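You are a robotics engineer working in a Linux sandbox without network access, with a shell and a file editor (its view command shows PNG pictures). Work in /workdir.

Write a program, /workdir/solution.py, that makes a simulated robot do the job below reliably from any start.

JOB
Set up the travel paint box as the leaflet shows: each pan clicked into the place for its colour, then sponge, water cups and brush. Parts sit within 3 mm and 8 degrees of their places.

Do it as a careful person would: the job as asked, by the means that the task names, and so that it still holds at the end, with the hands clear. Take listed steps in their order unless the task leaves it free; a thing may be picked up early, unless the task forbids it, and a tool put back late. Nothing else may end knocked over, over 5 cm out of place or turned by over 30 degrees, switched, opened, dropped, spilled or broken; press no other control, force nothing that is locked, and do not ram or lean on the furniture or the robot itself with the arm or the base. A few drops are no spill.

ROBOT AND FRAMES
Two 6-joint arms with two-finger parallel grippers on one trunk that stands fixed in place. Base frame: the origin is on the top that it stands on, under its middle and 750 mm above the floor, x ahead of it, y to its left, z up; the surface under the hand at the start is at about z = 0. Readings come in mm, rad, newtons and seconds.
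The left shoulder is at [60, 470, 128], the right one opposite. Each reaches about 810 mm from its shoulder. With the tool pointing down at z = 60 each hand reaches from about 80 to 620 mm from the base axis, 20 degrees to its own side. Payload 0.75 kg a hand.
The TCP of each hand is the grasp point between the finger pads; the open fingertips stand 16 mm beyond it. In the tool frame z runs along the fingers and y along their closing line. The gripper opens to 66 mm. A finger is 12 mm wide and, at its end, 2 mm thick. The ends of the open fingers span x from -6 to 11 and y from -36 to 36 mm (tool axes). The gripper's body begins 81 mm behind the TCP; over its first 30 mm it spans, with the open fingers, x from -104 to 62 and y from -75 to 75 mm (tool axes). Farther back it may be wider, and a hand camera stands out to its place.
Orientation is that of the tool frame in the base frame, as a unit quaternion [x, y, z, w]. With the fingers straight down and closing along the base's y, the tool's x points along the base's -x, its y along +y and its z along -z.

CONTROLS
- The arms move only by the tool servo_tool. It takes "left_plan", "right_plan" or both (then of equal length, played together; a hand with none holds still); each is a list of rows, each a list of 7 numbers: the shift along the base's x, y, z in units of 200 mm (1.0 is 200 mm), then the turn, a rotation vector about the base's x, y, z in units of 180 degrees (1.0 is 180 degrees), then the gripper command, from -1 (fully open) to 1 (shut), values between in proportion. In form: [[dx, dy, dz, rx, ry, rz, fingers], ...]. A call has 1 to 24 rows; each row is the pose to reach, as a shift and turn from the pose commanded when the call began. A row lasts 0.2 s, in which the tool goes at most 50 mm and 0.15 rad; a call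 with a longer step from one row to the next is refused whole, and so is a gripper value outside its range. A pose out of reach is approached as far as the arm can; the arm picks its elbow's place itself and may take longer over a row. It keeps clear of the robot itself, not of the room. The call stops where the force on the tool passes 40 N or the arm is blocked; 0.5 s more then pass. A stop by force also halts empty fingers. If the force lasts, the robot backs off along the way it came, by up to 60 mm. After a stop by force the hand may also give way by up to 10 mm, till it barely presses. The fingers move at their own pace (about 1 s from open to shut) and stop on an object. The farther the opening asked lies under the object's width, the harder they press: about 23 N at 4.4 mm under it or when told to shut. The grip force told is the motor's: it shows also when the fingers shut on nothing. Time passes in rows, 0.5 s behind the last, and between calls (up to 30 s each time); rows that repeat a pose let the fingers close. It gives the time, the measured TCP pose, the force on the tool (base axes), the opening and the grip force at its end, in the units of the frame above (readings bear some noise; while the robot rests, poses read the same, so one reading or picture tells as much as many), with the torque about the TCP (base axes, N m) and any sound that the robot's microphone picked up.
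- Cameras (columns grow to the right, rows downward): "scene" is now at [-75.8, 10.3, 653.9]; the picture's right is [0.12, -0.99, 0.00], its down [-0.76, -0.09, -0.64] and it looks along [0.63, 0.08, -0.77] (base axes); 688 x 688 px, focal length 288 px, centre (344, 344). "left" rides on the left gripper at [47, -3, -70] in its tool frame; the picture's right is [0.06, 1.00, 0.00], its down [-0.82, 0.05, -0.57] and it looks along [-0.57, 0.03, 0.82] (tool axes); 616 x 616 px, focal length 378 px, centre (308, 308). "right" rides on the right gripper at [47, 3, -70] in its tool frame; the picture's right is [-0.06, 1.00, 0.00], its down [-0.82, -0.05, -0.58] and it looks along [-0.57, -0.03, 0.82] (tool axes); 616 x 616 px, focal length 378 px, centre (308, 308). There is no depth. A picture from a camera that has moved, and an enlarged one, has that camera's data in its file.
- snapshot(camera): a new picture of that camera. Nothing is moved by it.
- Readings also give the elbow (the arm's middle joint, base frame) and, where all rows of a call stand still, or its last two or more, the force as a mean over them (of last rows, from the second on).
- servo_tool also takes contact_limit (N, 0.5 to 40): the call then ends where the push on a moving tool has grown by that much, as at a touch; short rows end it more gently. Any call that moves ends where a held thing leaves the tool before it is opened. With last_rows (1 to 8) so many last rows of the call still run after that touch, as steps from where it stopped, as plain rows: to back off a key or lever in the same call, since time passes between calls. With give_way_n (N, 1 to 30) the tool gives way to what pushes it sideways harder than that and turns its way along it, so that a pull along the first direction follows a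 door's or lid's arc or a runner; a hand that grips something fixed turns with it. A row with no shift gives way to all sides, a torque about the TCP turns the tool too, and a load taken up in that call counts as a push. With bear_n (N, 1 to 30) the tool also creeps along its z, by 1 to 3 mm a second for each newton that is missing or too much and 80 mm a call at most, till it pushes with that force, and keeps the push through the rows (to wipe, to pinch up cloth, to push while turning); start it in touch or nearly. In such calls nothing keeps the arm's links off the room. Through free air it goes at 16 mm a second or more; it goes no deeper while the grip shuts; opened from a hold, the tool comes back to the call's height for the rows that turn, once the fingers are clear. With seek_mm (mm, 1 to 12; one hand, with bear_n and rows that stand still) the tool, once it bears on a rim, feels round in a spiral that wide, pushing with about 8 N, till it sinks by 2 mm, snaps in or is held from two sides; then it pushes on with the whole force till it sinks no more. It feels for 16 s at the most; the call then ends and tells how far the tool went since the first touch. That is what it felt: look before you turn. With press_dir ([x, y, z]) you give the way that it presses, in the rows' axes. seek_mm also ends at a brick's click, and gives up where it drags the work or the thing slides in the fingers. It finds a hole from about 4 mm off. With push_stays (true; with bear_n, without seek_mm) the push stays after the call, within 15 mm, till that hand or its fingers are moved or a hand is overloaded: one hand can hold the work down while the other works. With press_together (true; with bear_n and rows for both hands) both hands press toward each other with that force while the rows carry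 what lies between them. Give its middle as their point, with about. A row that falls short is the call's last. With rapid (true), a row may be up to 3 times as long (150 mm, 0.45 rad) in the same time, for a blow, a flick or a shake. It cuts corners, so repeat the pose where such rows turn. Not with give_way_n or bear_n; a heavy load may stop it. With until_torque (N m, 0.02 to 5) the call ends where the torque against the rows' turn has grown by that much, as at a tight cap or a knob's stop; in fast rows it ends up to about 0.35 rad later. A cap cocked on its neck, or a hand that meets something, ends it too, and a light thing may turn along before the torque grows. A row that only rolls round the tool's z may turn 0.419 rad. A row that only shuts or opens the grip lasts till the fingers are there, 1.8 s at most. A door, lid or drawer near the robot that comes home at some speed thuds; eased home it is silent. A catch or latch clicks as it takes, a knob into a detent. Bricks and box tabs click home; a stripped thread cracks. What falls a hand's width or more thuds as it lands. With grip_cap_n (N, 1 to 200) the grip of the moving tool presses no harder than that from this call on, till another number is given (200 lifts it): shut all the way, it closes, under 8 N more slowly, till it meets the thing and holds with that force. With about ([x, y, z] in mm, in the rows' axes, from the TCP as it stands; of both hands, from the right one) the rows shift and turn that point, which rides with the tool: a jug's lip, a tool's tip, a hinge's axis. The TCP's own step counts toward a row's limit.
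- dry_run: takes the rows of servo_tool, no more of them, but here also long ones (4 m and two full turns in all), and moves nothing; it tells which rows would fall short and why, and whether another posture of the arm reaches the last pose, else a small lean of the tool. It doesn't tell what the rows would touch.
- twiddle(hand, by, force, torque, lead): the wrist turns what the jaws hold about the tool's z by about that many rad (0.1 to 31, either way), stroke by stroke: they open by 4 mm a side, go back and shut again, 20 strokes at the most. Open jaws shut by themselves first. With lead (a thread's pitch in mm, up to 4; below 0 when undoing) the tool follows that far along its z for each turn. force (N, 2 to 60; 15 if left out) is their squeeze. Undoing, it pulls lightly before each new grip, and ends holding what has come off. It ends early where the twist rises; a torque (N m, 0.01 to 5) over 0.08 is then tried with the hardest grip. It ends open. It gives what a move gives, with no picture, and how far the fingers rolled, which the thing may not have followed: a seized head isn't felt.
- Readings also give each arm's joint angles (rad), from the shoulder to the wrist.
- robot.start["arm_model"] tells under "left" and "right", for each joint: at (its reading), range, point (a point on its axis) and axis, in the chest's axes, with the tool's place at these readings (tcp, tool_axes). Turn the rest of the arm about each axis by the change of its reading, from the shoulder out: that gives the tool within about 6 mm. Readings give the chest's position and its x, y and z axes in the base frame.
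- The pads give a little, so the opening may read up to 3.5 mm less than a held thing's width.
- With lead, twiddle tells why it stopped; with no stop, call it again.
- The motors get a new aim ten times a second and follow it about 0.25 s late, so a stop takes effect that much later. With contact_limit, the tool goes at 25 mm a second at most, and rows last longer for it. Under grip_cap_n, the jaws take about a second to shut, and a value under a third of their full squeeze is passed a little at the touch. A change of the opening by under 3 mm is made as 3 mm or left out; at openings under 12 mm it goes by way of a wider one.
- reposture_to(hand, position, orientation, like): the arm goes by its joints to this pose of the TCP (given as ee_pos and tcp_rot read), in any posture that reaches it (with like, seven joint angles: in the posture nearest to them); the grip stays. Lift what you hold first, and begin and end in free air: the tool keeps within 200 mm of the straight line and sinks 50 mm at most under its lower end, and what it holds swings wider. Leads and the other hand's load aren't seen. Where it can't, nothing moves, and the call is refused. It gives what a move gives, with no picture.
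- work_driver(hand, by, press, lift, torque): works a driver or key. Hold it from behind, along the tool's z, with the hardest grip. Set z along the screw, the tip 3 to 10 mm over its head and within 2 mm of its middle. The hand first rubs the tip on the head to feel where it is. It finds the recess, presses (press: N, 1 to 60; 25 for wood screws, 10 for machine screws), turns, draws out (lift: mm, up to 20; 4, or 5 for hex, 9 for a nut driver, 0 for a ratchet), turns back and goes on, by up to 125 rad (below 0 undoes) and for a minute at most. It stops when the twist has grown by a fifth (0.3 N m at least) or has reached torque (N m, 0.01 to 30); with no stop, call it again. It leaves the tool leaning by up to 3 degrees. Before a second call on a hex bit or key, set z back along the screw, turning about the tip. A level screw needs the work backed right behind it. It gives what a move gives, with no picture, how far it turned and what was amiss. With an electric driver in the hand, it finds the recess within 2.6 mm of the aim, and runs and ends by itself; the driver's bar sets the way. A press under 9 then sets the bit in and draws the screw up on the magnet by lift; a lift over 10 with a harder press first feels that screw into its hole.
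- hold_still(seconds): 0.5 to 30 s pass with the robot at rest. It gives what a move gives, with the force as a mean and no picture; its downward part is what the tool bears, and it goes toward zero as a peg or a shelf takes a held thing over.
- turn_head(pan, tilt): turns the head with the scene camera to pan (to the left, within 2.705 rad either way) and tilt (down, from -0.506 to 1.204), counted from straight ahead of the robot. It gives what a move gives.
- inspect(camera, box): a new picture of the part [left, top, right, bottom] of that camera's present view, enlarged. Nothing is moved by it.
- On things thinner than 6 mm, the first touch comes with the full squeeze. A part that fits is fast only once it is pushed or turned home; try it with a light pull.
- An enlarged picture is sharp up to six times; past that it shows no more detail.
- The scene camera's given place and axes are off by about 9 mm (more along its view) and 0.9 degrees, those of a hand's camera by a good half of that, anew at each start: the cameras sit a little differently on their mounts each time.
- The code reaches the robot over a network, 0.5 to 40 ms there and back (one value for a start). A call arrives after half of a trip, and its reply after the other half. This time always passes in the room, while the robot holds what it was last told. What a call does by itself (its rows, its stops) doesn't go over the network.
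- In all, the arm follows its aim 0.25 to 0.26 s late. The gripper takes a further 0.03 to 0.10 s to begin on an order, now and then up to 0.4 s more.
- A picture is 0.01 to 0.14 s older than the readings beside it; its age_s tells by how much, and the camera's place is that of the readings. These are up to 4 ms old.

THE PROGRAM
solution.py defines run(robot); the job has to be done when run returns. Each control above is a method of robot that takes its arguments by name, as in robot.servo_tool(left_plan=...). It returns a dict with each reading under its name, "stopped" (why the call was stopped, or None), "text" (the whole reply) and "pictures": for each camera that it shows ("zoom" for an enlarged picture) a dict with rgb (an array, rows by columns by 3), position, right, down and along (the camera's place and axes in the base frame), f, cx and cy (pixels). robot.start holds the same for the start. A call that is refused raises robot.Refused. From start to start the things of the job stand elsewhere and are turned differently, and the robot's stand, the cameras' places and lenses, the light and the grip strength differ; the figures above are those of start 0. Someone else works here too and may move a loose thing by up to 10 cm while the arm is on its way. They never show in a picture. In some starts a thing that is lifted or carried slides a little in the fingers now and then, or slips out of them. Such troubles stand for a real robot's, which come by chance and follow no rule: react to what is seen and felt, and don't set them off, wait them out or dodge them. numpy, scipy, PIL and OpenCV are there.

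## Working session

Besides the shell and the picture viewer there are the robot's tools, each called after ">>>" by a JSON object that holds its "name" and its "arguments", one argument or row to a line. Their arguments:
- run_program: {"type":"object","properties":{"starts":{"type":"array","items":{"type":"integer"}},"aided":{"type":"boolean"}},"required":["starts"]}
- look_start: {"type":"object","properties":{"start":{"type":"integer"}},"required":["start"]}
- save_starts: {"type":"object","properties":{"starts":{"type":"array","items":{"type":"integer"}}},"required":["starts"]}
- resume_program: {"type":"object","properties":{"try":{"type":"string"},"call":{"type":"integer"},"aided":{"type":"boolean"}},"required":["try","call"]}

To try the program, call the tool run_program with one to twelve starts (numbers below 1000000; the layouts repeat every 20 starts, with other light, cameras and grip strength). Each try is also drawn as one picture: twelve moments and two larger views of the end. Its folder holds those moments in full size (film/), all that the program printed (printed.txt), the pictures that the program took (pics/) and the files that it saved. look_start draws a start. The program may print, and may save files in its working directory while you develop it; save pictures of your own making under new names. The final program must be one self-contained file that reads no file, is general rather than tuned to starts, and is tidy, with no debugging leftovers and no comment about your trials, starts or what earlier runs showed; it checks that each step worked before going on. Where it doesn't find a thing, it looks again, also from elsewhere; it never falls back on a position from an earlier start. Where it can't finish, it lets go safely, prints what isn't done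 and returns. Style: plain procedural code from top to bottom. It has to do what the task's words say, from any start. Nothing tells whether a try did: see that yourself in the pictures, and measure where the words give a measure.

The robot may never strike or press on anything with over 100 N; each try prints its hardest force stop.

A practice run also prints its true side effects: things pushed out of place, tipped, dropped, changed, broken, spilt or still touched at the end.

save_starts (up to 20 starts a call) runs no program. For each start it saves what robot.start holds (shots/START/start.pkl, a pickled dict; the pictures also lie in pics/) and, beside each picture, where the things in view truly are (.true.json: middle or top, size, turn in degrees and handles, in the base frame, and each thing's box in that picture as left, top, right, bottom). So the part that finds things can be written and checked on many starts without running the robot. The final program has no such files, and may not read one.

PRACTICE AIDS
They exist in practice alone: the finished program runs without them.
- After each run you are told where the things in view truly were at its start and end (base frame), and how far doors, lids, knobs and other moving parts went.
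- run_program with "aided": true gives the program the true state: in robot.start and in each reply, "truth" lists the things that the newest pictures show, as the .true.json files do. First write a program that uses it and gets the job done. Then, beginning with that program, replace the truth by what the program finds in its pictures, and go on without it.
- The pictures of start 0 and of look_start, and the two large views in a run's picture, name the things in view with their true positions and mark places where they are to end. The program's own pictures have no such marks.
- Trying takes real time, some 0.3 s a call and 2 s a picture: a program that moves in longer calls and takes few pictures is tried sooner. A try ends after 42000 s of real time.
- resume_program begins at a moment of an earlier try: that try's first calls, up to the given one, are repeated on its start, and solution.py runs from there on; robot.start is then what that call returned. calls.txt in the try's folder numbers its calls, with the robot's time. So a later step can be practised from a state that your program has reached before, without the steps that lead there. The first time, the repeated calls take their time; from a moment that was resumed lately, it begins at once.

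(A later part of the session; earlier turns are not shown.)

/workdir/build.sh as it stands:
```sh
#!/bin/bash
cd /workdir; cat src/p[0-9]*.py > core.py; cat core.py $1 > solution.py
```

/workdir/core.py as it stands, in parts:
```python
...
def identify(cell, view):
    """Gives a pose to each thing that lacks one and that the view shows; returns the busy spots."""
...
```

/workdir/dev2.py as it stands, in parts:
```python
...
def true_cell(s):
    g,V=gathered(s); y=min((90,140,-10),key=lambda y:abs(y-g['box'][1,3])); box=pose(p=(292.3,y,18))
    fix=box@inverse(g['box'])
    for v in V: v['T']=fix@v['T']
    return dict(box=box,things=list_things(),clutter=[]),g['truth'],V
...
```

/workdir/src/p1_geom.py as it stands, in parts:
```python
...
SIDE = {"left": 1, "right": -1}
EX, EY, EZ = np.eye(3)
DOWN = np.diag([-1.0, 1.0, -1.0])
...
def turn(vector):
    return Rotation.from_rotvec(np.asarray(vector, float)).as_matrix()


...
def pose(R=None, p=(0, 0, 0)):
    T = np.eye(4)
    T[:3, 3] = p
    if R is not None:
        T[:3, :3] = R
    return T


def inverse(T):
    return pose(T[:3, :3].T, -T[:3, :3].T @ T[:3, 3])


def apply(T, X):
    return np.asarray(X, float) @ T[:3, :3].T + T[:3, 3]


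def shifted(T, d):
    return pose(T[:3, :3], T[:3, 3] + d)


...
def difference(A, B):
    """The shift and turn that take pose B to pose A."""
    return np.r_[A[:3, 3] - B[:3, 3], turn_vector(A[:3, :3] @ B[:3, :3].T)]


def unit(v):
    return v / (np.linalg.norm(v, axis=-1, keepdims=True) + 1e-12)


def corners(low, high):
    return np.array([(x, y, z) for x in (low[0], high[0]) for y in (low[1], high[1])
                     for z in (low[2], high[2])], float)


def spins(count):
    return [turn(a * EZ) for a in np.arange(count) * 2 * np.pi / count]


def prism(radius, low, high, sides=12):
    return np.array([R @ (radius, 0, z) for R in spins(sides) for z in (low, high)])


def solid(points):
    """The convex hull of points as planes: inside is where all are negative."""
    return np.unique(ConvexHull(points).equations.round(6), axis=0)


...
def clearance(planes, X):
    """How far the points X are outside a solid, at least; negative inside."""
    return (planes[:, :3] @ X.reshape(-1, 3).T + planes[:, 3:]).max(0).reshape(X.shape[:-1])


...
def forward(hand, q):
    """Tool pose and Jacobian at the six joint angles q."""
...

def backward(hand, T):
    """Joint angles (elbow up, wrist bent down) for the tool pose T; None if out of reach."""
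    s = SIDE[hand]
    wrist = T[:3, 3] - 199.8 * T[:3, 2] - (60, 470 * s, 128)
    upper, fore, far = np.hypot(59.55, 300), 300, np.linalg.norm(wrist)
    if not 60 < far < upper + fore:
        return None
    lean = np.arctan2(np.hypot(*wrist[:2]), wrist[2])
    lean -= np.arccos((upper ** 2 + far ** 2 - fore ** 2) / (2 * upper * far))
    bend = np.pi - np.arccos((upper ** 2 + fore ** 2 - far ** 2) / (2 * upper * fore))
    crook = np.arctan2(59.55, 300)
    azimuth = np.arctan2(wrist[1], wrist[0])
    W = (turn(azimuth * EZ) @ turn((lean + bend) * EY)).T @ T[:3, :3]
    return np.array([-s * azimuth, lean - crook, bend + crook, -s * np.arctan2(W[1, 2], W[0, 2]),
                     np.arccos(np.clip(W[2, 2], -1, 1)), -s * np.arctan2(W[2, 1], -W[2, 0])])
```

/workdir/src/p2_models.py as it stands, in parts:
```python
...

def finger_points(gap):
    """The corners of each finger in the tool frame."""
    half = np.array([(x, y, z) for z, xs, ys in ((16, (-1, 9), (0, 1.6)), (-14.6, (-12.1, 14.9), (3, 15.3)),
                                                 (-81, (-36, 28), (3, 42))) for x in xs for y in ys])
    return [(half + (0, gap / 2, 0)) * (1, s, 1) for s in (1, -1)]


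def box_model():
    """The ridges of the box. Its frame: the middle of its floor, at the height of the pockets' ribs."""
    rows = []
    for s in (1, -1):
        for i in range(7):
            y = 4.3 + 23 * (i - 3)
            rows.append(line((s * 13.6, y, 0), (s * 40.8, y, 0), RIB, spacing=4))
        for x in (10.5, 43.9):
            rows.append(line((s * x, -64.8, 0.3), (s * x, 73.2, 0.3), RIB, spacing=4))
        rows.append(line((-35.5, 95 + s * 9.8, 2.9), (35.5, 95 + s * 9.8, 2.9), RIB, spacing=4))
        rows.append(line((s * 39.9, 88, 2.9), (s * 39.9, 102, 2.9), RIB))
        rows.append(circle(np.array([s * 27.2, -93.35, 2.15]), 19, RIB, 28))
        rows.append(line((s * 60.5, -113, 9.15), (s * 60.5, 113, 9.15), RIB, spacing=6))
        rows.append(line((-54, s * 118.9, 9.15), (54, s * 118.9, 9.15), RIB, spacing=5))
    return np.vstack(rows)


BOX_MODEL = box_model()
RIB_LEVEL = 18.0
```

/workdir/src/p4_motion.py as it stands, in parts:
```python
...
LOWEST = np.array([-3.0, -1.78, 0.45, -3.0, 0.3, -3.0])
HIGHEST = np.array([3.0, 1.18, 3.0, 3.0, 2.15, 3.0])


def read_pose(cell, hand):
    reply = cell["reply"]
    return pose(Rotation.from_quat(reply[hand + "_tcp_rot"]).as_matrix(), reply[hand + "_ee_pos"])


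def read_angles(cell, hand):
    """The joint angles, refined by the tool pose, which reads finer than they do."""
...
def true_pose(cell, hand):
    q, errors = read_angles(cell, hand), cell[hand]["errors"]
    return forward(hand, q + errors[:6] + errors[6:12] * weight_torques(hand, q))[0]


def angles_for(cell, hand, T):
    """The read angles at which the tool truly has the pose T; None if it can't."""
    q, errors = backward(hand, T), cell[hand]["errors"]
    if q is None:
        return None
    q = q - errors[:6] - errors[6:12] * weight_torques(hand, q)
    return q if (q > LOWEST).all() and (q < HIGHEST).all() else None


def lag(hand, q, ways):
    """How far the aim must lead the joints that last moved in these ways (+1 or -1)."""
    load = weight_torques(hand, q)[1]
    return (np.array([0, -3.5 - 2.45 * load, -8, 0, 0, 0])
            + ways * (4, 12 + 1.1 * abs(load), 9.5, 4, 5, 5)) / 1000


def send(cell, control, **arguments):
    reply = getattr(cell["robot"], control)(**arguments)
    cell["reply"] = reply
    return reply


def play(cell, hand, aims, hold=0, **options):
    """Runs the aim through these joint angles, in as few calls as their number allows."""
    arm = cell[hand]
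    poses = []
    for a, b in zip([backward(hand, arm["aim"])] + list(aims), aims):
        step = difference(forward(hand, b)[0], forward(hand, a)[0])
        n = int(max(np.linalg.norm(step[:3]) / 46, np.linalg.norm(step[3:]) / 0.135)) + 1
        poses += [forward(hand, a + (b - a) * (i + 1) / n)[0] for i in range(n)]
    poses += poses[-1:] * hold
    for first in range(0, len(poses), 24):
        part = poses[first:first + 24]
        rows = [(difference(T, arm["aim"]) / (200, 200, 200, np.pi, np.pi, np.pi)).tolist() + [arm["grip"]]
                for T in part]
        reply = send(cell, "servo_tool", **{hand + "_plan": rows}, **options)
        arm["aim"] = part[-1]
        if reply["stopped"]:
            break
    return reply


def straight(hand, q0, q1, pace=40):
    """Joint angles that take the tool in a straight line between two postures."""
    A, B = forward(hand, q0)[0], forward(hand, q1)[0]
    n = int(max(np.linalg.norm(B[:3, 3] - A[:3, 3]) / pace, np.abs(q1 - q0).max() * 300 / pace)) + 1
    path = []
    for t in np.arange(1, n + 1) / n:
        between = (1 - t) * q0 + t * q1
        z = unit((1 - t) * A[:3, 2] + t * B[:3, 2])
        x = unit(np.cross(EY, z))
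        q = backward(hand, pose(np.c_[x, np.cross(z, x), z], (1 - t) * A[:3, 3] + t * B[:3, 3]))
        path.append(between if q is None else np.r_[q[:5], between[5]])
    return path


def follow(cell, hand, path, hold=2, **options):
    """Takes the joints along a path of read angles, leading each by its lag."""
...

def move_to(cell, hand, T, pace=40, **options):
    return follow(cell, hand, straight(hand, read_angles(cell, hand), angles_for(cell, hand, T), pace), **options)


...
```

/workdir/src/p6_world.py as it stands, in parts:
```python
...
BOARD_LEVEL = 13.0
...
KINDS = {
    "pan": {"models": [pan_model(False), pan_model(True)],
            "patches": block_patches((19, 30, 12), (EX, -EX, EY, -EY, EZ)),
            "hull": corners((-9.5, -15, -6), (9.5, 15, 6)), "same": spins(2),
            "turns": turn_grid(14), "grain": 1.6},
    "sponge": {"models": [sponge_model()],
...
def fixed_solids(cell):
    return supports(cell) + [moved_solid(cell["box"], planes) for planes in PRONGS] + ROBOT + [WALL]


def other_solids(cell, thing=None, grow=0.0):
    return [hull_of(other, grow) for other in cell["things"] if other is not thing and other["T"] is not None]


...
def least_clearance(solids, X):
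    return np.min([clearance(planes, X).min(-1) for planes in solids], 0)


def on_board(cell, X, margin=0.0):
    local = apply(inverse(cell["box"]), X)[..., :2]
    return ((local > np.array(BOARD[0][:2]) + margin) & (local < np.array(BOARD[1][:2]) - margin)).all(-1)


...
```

```bash
cd /workdir
python3 - <<'E'
s=open('src/p1_geom.py').read()
a=s.index("def backward")
s=s[:a]+'''def backward(hand, T):
    """Joint angles (elbow up, wrist bent down) for one or many tool poses T; NaN where out of reach."""
    s = SIDE[hand]
    x, y, z = np.moveaxis(T[..., :3, 3] - 199.8 * T[..., :3, 2] - (60, 470 * s, 128), -1, 0)
    upper, fore, crook, far = np.hypot(59.55, 300), 300, np.arctan2(59.55, 300), np.sqrt(x ** 2 + y ** 2 + z ** 2)
    far = np.where((far > 60) & (far < upper + fore), far, np.nan)
    lean = np.arctan2(np.hypot(x, y), z) - np.arccos((upper ** 2 + far ** 2 - fore ** 2) / (2 * upper * far))
    bend = np.pi - np.arccos((upper ** 2 + fore ** 2 - far ** 2) / (2 * upper * fore))
    azimuth, pitch = np.arctan2(y, x), lean + bend
    out, side = (np.stack([np.cos(a), np.sin(a), 0 * a], -1) for a in (azimuth, azimuth + np.pi / 2))
    along = np.sin(pitch)[..., None] * out + np.cos(pitch)[..., None] * EZ
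    W = np.stack([np.cross(side, along), side, along], -2) @ T[..., :3, :3]
    return np.stack([-s * azimuth, lean - crook, bend + crook, -s * np.arctan2(W[..., 1, 2], W[..., 0, 2]),
                     np.arccos(np.clip(W[..., 2, 2], -1, 1)), -s * np.arctan2(W[..., 2, 1], -W[..., 2, 0])], -1)
'''
s=s.replace('''def shifted(T, d):
    return pose(T[:3, :3], T[:3, 3] + d)
''','''def shifted(T, d):
    return T + pose(p=d) - np.eye(4)
''')
s=s.replace('''def unit(v):''','''def is_near(A, B, mm, rad):
    d = difference(A, B)
    return np.linalg.norm(d[:3]) < mm and np.linalg.norm(d[3:]) < rad


def unit(v):''')
open('src/p1_geom.py','w').write(s)

s=open('src/p2_models.py').read()
a=s.index("def finger_points"); b=s.index("def box_model")
s=s[:a]+'''def hand_points():
    """Points all over a shut hand in its tool frame, each with the side to which it opens."""
    sections = np.array([(-81, -36, 28, 3, 42), (-14.6, -12.1, 14.9, 3, 15.3), (16, -1, 9, 0, 1.6)]).T
    rows = []
    for z in (16, 13, 10, 6, 1, -6, -14.6, -30, -50, -81):
        x0, x1, y0, y1 = (np.interp(z, sections[0], column) for column in sections[1:])
        rows += [(x, s * y, z, s) for x in (x0, (x0 + x1) / 2, x1) for y in (y0, y1) for s in (1, -1)]
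    rows += [(x, y, -81, 0) for x in (-104, 62) for y in np.linspace(-75, 75, 9)]
    rows += [(x, y, -81, 0) for x in (-70, -35, 0, 30) for y in (-75, 75)]
    rows += [(x, y, -115, 0) for x in (-104, 62) for y in (-75, 75)]
    rows += [(x, y, z, 0) for x, z in ((64, -58), (77, -77)) for y in (-24, 0, 24)]
    return np.array(rows + [(*p, 0) for p in prism(50, -240, -170, 6)])


'''+s[b:]
s=s.replace("BOX_MODEL = box_model()\n","HAND = hand_points()\nTIP = np.array([4.0, 0, 16])\nBOX_MODEL = box_model()\n")
open('src/p2_models.py','w').write(s)

s=open('src/p4_motion.py').read()
s=s.replace('''    if q is None:
        return None
    q = q - errors[:6]''','''    q = q - errors[:6]''')
s=s.replace("path.append(between if q is None else np.r_[q[:5], between[5]])","path.append(between if np.isnan(q).any() else np.r_[q[:5], between[5]])")
s=s.replace('''HIGHEST = np.array([3.0, 1.18, 3.0, 3.0, 2.15, 3.0])
''','''HIGHEST = np.array([3.0, 1.18, 3.0, 3.0, 2.15, 3.0])
COMPLIANCE = np.array([7, 4, 4, 12, 9, 60]) / 1000
''')
s=s.replace('''    cell["reply"] = reply
    return reply
''','''    cell["reply"] = reply
    cell["snaps"] += "snap" in str(reply.get("heard"))
    return reply


def reset_aim(cell, hand):
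    """Goes by the joints to where the tool is, after which the aim is known."""
    T = cell[hand]["aim"] = read_pose(cell, hand)
    send(cell, "reposture_to", hand=hand, position=T[:3, 3].tolist(), like=list(cell["reply"][hand + "_joint angles"]),
         orientation=Rotation.from_matrix(T[:3, :3]).as_quat().tolist())
''')
s=s.replace('''    """Runs the aim through these joint angles, in as few calls as their number allows."""''','''    """Runs the aim through these joint angles. Where that is stopped, the hand rises and False is returned."""''')
s=s.replace('''        reply = send(cell, "servo_tool", **{hand + "_plan": rows}, **options)
        arm["aim"] = part[-1]
        if reply["stopped"]:
            break
    return reply
''','''        arm["aim"] = part[-1]
        if send(cell, "servo_tool", **{hand + "_plan": rows}, **options)["stopped"]:
            send(cell, "servo_tool", **{hand + "_plan": [[0, 0, z / 200, 0, 0, 0, arm["grip"]] for z in (15, 35, 55)]})
            reset_aim(cell, hand)
            return False
    return True
''')
a=s.index("def move_to")
s=s[:a]+'''def move_to(cell, hand, T, pace):
    goal = angles_for(cell, hand, T)
    return goal is not None and follow(cell, hand, straight(hand, read_angles(cell, hand), goal, pace), hold=3)


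def push_down(cell, hand, q, force):
    """Bends the soft joints from the posture q so that the fingertips bear straight down with this force."""
    arm, (T, J) = cell[hand], forward(hand, q)
    torques = -force / 1000 * (J[2] + np.cross(J[3:].T, T[:3, :3] @ TIP)[:, 2])
    arm["ways"] = np.where(np.abs(torques) > 0.03 * force, np.sign(torques), arm["ways"])
    start, end = backward(hand, arm["aim"]), q + lag(hand, q, arm["ways"]) + COMPLIANCE * torques
    return play(cell, hand, np.linspace(start, end, 4)[1:], hold=2)


def gap_of(cell, hand):
    return cell["reply"][hand + "_finger_gap"]


def set_gap(cell, hand, gap, **options):
    cell[hand]["grip"] = float(np.clip(1 - gap / 33, -1, 1))
    return play(cell, hand, [backward(hand, cell[hand]["aim"])], **options)
'''
open('src/p4_motion.py','w').write(s)
E
cat > src/p8_planning.py <<'E'


# ---------------------------------------------------------------- planning grasps and ways

STEP_COST = 6.0
LOOK_HEIGHT = 35.0


def grasp_family(closing, width, points, depth=0.0, angles=range(0, 360, 10)):
    """Grasps that close along an axis of a thing, from all round it: tool pose, width, opening and cost.

    The fingertips lie by depth beyond one of the points; the first point is the best."""
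    start = EY if closing[2] else EZ
    rows = []
    for angle in np.radians(angles):
        z = turn(angle * closing) @ start
        R = np.c_[np.cross(closing, z), closing, z]
        for point in np.array(points, float):
            cost = (np.linalg.norm(point - points[0]) / np.abs(np.subtract(points, points[0])).max()) ** 2
            T = pose(R, point + depth * z - R @ TIP)
            rows += [(T, width, width + 13, cost), (T, width, width + 7, cost + 0.8)]
    return rows


GRASPS = {kind: dict(zip(("T", "width", "opening", "cost"), map(np.array, zip(*rows)))) for kind, rows in {
    "pan": grasp_family(EY, 30, [(x, 0, z) for z in (0.5, 3, -2.5) for x in (0, 3, -3, 5.8, -5.8)])
    + grasp_family(EX, 19, [(0, y, z) for z in (0.5, 3, -2.5) for y in (0, 8, -8)])
    + [row for way in (EZ, -EZ) for row in grasp_family(way, 12, [(0, 0, 0), (5, 0, 0), (-5, 0, 0)])],
    "sponge": grasp_family(EX, 16, [(0, y, 0) for y in (0, 13, -13, 26, -26)], -1.5)
    + grasp_family(EZ, 20, [(0, y, 0) for y in (0, 13, -13, 26, -26)], -0.5),
    "cup": grasp_family(EX, 34, [(0, 0, 5), (0, 0, -1)], 3),
    "brush": grasp_family(EX, 8.5, [(0, 0, z) for z in (-32, -22, -42, 12)], 2.5, range(55, 126, 5)),
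}.items()}

# The ways in which a thing may be laid down between two grasps.
RESTS = {"pan": [np.eye(3), turn(np.pi / 2 * EY)], "sponge": [np.eye(3), turn(np.pi / 2 * EX)],
         "cup": [np.eye(3), turn(np.pi / 2 * EX)], "brush": [turn(np.pi / 2 * EX)]}


def room_for(solids, tools, gaps):
    """How clear of the solids the hand is in each of these poses, beyond what its far parts need."""
    local = HAND[:, :3] + np.multiply.outer(np.broadcast_to(gaps, len(tools)) / 2, HAND[:, 3:] * EY)
    X = local @ tools[:, :3, :3].transpose(0, 2, 1) + tools[:, None, :3, 3]
    needed = np.interp(HAND[:, 2], (-240, -60, 0, 16), (15, 5, 1, 0))
    room = np.full(len(tools), np.inf)
    for part in (HAND[:, 2] > -10, (HAND[:, 2] <= -10) & (HAND[:, 2] > -55), HAND[:, 2] <= -55):
        points = np.ascontiguousarray(X[:, part])
        span = corners(points.min((0, 1)) - 35, points.max((0, 1)) + 35)
        for planes in solids:
            if (span @ planes[:, :3].T + planes[:, 3]).min(0).max() < 0:
                room = np.minimum(room, (clearance(planes, points) - needed[part]).min(1))
    return room


def strain(cell, hand, tools):
    """What these tool poses cost the arm; infinite where it can't take them."""
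    q = backward(hand, tools) - cell[hand]["errors"][:6]
    cost = (np.maximum(1.3 - q[:, 2], 0) / 0.35) ** 2 + (np.maximum(0.8 - q[:, 4], 0) / 0.3) ** 2
    cost += (np.maximum(q[:, 2] - 2.5, 0) / 0.25) ** 2 + (q[:, 3] / 1.5) ** 2 + (q[:, 5] / 5) ** 2
    return np.where(((q > LOWEST + 0.1) & (q < HIGHEST - 0.1)).all(1), cost, np.inf)


def grasp_costs(cell, kind, T, solids, lean=0.5, near=None):
    """For each hand and grasp of a thing at T: the cost, and the pose equal to T in which it is so low.

    A tool that leans by lean costs one, and so does one far from the pose near."""
    grasps = GRASPS[kind]
    equals = T @ np.array([pose(R) for R in KINDS[kind]["same"]])
    tools = equals[:, None] @ grasps["T"]
    tilt, roll = np.arccos(np.clip(-tools[..., 2, 2], -1, 1)), tools[..., 2, 1]
    chosen = np.nonzero((tilt < 2.5 * lean) & (np.abs(roll) < 0.6))
    costs = np.full((2,) + tilt.shape, np.inf)
    if len(chosen[0]):
        tools = tools[chosen]
        room = room_for(solids, tools, grasps["opening"][chosen[1]])
        cost = (tilt[chosen] / lean) ** 2 + (roll[chosen] / 0.3) ** 2 + (np.maximum(3 - room, 0) / 1.3) ** 2
        cost += np.where(room < -0.5, np.inf, 0)
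        if near is not None:
            cost += 0.3 * np.minimum(np.abs(tools - near)[:, :3, :3].sum((1, 2)), 3)
        for i, hand in enumerate(SIDE):
            costs[i][chosen] = cost + np.maximum(strain(cell, hand, tools), strain(cell, hand, shifted(tools, 45 * EZ)))
    return costs.min(1), equals[costs.argmin(1)]


def free_spots(cell, thing, solids):
    """Poses in which the thing can lie free on the table or on the board."""
    shape, poses = KINDS[thing["kind"]], []
    spots = [(-160, y) for y in range(-280, 281, 70)] + [(x, y) for x in (-40, 50) for y in (-250, -180, 180, 250)]
    for spot in apply(cell["box"], np.c_[spots, np.zeros(len(spots))]):
        level = BOARD_LEVEL if on_board(cell, spot) else 0.0
        for rest in RESTS[thing["kind"]]:
            count = len([R for R in shape["same"] if np.allclose(rest @ R @ rest.T @ EZ, EZ)])
            for yaw in spins(12)[:max(1, 12 // count)]:
                T = pose(yaw @ rest, (*spot[:2], level - (shape["hull"] @ rest[2]).min()))
                if least_clearance(solids, apply(shifted(T, 12 * EZ), shape["skin"]) + 0) > 11.5:
                    poses.append(T)
    return poses


def plan_move(cell, thing, aside=False, near=None):
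    """The first move on the cheapest way to the thing's place, perhaps by way of free spots; or None.

    With aside, the thing is only taken to a free spot."""
    kind, grasps = thing["kind"], GRASPS[thing["kind"]]
    for clutter in (cell["clutter"], []):
        solids = fixed_solids(cell) + other_solids(cell, thing) + clutter
        start, start_poses = grasp_costs(cell, kind, thing["T"], solids, near=near)
        goals = [grasp_costs(cell, kind, cell["box"] @ thing["place"], solids, lean=0.27)]
        values = np.array([np.inf if aside else 0.0])
        if (start + goals[0][0] + grasps["cost"] + values[0]).min() > STEP_COST + 2:
            goals += [grasp_costs(cell, kind, T, solids) for T in free_spots(cell, thing, solids)]
            values = np.r_[values, np.full(len(goals) - 1, np.inf)]
        tables = np.array([table for table, _ in goals])
        onward = tables[0] + grasps["cost"]
        for _ in range(3):
            values[1:] = (tables[1:] + onward).min((1, 2)) + STEP_COST
            onward = np.minimum(onward, (tables + values[:, None, None]).min(0) + grasps["cost"])
        totals = start + tables + values[:, None, None] + grasps["cost"]
        goal, i, g = np.unravel_index(np.argmin(totals), totals.shape)
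        if totals.min() < np.inf:
            return {"hand": list(SIDE)[i], "tool": start_poses[i, g] @ grasps["T"][g], "held": inverse(grasps["T"][g]),
                    "width": grasps["width"][g], "opening": grasps["opening"][g], "goal": goals[goal][1][i, g],
                    "final": goal == 0, "cost": totals.min()}
    return None


def above(tool, height):
    """The tool pose raised by height, square to its fingers' closing line so that they touch nothing."""
    return shifted(tool, height * unit(EZ - tool[2, 1] * tool[:3, 1]))


def raised_angles(cell, hand, T, height):
    """Angles for T raised to at least this height, drawn in towards the shoulder as far as that needs."""
    inward = unit(np.array([60, 470 * SIDE[hand], 0]) - T[:3, 3] * (1, 1, 0))
    tries = (angles_for(cell, hand, shifted(T, max(height - T[2, 3], 0) * EZ + d * inward)) for d in range(0, 99, 12))
    return next((q for q in tries if q is not None), None)


def travel(cell, hand, goal, thing=None, held=None):
    """Takes the tool, and the thing that it may hold, to the pose goal on a way that is clear."""
    solids = fixed_solids(cell) + other_solids(cell, thing) + cell["clutter"]
    gap, ways = max(gap_of(cell, hand), 33 * (1 - cell[hand]["grip"])), []
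    start, end = read_angles(cell, hand), angles_for(cell, hand, goal)
    for height in (0, 85, 120, 170, 230):
        up, down = (raised_angles(cell, hand, T, height) for T in (true_pose(cell, hand), goal))
        if up is None or down is None or end is None:
            continue
        hub = angles_for(cell, hand, pose(DOWN, (280, 150 * SIDE[hand], max(height, 140))))
        for stations in ([up, down], [up, np.r_[hub[:5], (up[5] + down[5]) / 2], down]):
            across = [q for a, b in zip(stations, stations[1:]) for q in straight(hand, a, b, 40)]
            tools = np.array([forward(hand, q + cell[hand]["errors"][:6])[0] for q in [up] + across])
            room = room_for(solids, tools, gap).min()
            if thing is not None:
                skin = apply(held, KINDS[thing["kind"]]["skin"])
                room = min(room, least_clearance(solids, np.vstack([apply(T, skin) for T in tools])))
            path = straight(hand, start, up, 22) + [up] + across + [down] + straight(hand, down, end, 22)
            ways.append((min(room, 20) - 0.05 * len(path), path))
    return bool(ways) and follow(cell, hand, max(ways, key=lambda way: way[0])[1], hold=3)
E
cat > t_plan.py <<'E'
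from dev2 import *
import time,sys
F=pickle.load(open('/tmp/fits20.pkl','rb'))+pickle.load(open('/tmp/fits30.pkl','rb'))
def cell_for(s):
    cell,truth,V=true_cell(s)
    for h in SIDE: cell[h]=dict(errors=np.zeros(18))
    for _,t,T,R,q,L in [f for f in F if f[0]==s]:
        th=[th for th in cell['things'] if th['T'] is None and (th['name']==t['name'].split()[0] or th['kind']!='pan' and th['kind'] in t['name'])][0]
        th['T']=squared(th['kind'],pose(R[:3,:3],t['centre'])); th['tilt']=t['tilt']
    B=cell['box']; cell['clutter']=[solid(apply(B,corners((5,-445,-18),(72,-355,10)))),solid(apply(B,corners((-95,-445,-18),(-25,-355,0))))]
    return cell
tl=lambda T:np.degrees(np.arccos(np.clip(-T[2,2],-1,1)))
if __name__=='__main__':
  for s in range(int(sys.argv[1]),int(sys.argv[2])):
    cell=cell_for(s); t0=time.time(); n=0; out=[]
    for th in cell['things']:
        steps=[]; p0=th['T'][:3,3].round()
        for k in range(5):
            m=plan_move(cell,th)
            if m is None: steps.append('NONE'); break
            G=m['goal']@inverse(m['held']); n+=1
            steps.append('%s%d/%.0f>%.0f%s c%.0f'%(m['hand'][0],m['width'],tl(m['tool']),tl(G),'' if m['final'] else '@%.0f,%.0f'%tuple(m['goal'][:2,3]),m['cost'])); th['T']=m['goal']
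            if m['final']: th['done']=True; break
        if len(steps)>1 or m is None or m['cost']>7: out.append('   %s %s t%d: %s'%(th['name'],p0[:2],th['tilt'],' | '.join(steps)))
    print(s,'moves',n,'%.0fs'%(time.time()-t0)); print('\n'.join(out),flush=True)
E
cat >> src/p6_world.py <<'E'


def squared(kind, T):
    """A round thing's pose, spun about its axis so that its x axis is level."""
    x = np.cross(EZ, T[:3, 2])
    if kind not in ("cup", "brush") or np.linalg.norm(x) < 0.1:
        return T
    return pose(np.c_[unit(x), np.cross(T[:3, 2], unit(x)), T[:3, 2]], T[:3, 3])
E
./build.sh; export OMP_NUM_THREADS=1 OPENBLAS_NUM_THREADS=1; (timeout 400 python3 t_plan.py 20 23 > /tmp/o1 2>&1 & timeout 400 python3 t_plan.py 38 40 > /tmp/o2 2>&1; wait); cat /tmp/o1 /tmp/o2
```

```text
20 moves 19 88s
   red [197. 406.] t39: l30/36>20 c9
   orange [ 365. -231.] t32: r19/12>20@132,20 c7 | l30/0>0 c0
   yellow [156. 171.] t180: l30/41>50@252,270 c22 | l30/60>30 c10
   white [ 413. -153.] t0: r30/1>0@132,20 c6 | l30/0>0 c0
21 moves 19 50s
   pink [165. 367.] t90: l12/10>10@342,390 c17 | l30/60>30 c10
   orange [420. -74.] t0: r30/9>10@132,0 c6 | l30/0>0 c0
   teal [ 233. -167.] t0: r30/1>0@132,0 c6 | l30/0>0 c0
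22 moves 19 63s
   orange [ 544. -161.] t0: r19/30>30@132,90 c9 | l30/0>0 c0
   white [ 318. -196.] t0: r30/1>0@132,20 c6 | l30/0>0 c0
   black [175. -53.] t90: l12/10>10@252,270 c19 | l30/60>30 c11
38 moves 22 111s
   white [169. -17.] t90: l12/1>0@342,340 c15 | l30/60>30 c9
   black [ 196. -235.] t90: r30/1>0@252,-90 c18 | l30/50>40@252,340 c12 | l19/0>0 c0
   brown [185. 293.] t38: l19/20>20@252,340 c10 | l30/10>10 c2
   green [162.  72.] t180: l30/30>60@252,340 c24 | l30/50>40@252,340 c12 | l30/0>0 c0
39 moves 24 130s
   white [ 210. -169.] t0: r30/1>0@132,20 c6 | l30/0>0 c0
   black [ 226. -240.] t90: r30/41>50@132,-190 c16 | r19/0>0 c1
   brown [177. 338.] t90: l30/8>10@342,340 c17 | l30/60>30 c11
   green [ 296. -235.] t27: r19/7>20@132,20 c7 | l30/0>0 c0
   teal [ 358. -245.] t90: r30/1>0@252,-160 c18 | r30/60>30 c12
   blue [183. 123.] t36: l19/17>20@252,340 c7 | l30/0>0 c0
   sponge [243. 423.] t90: l20/30>60@342,340 c23 | l16/70>20 c9
   back cup [157. -90.] t90: r34/44>50@252,-160 c15 | r34/10>10 c1
```

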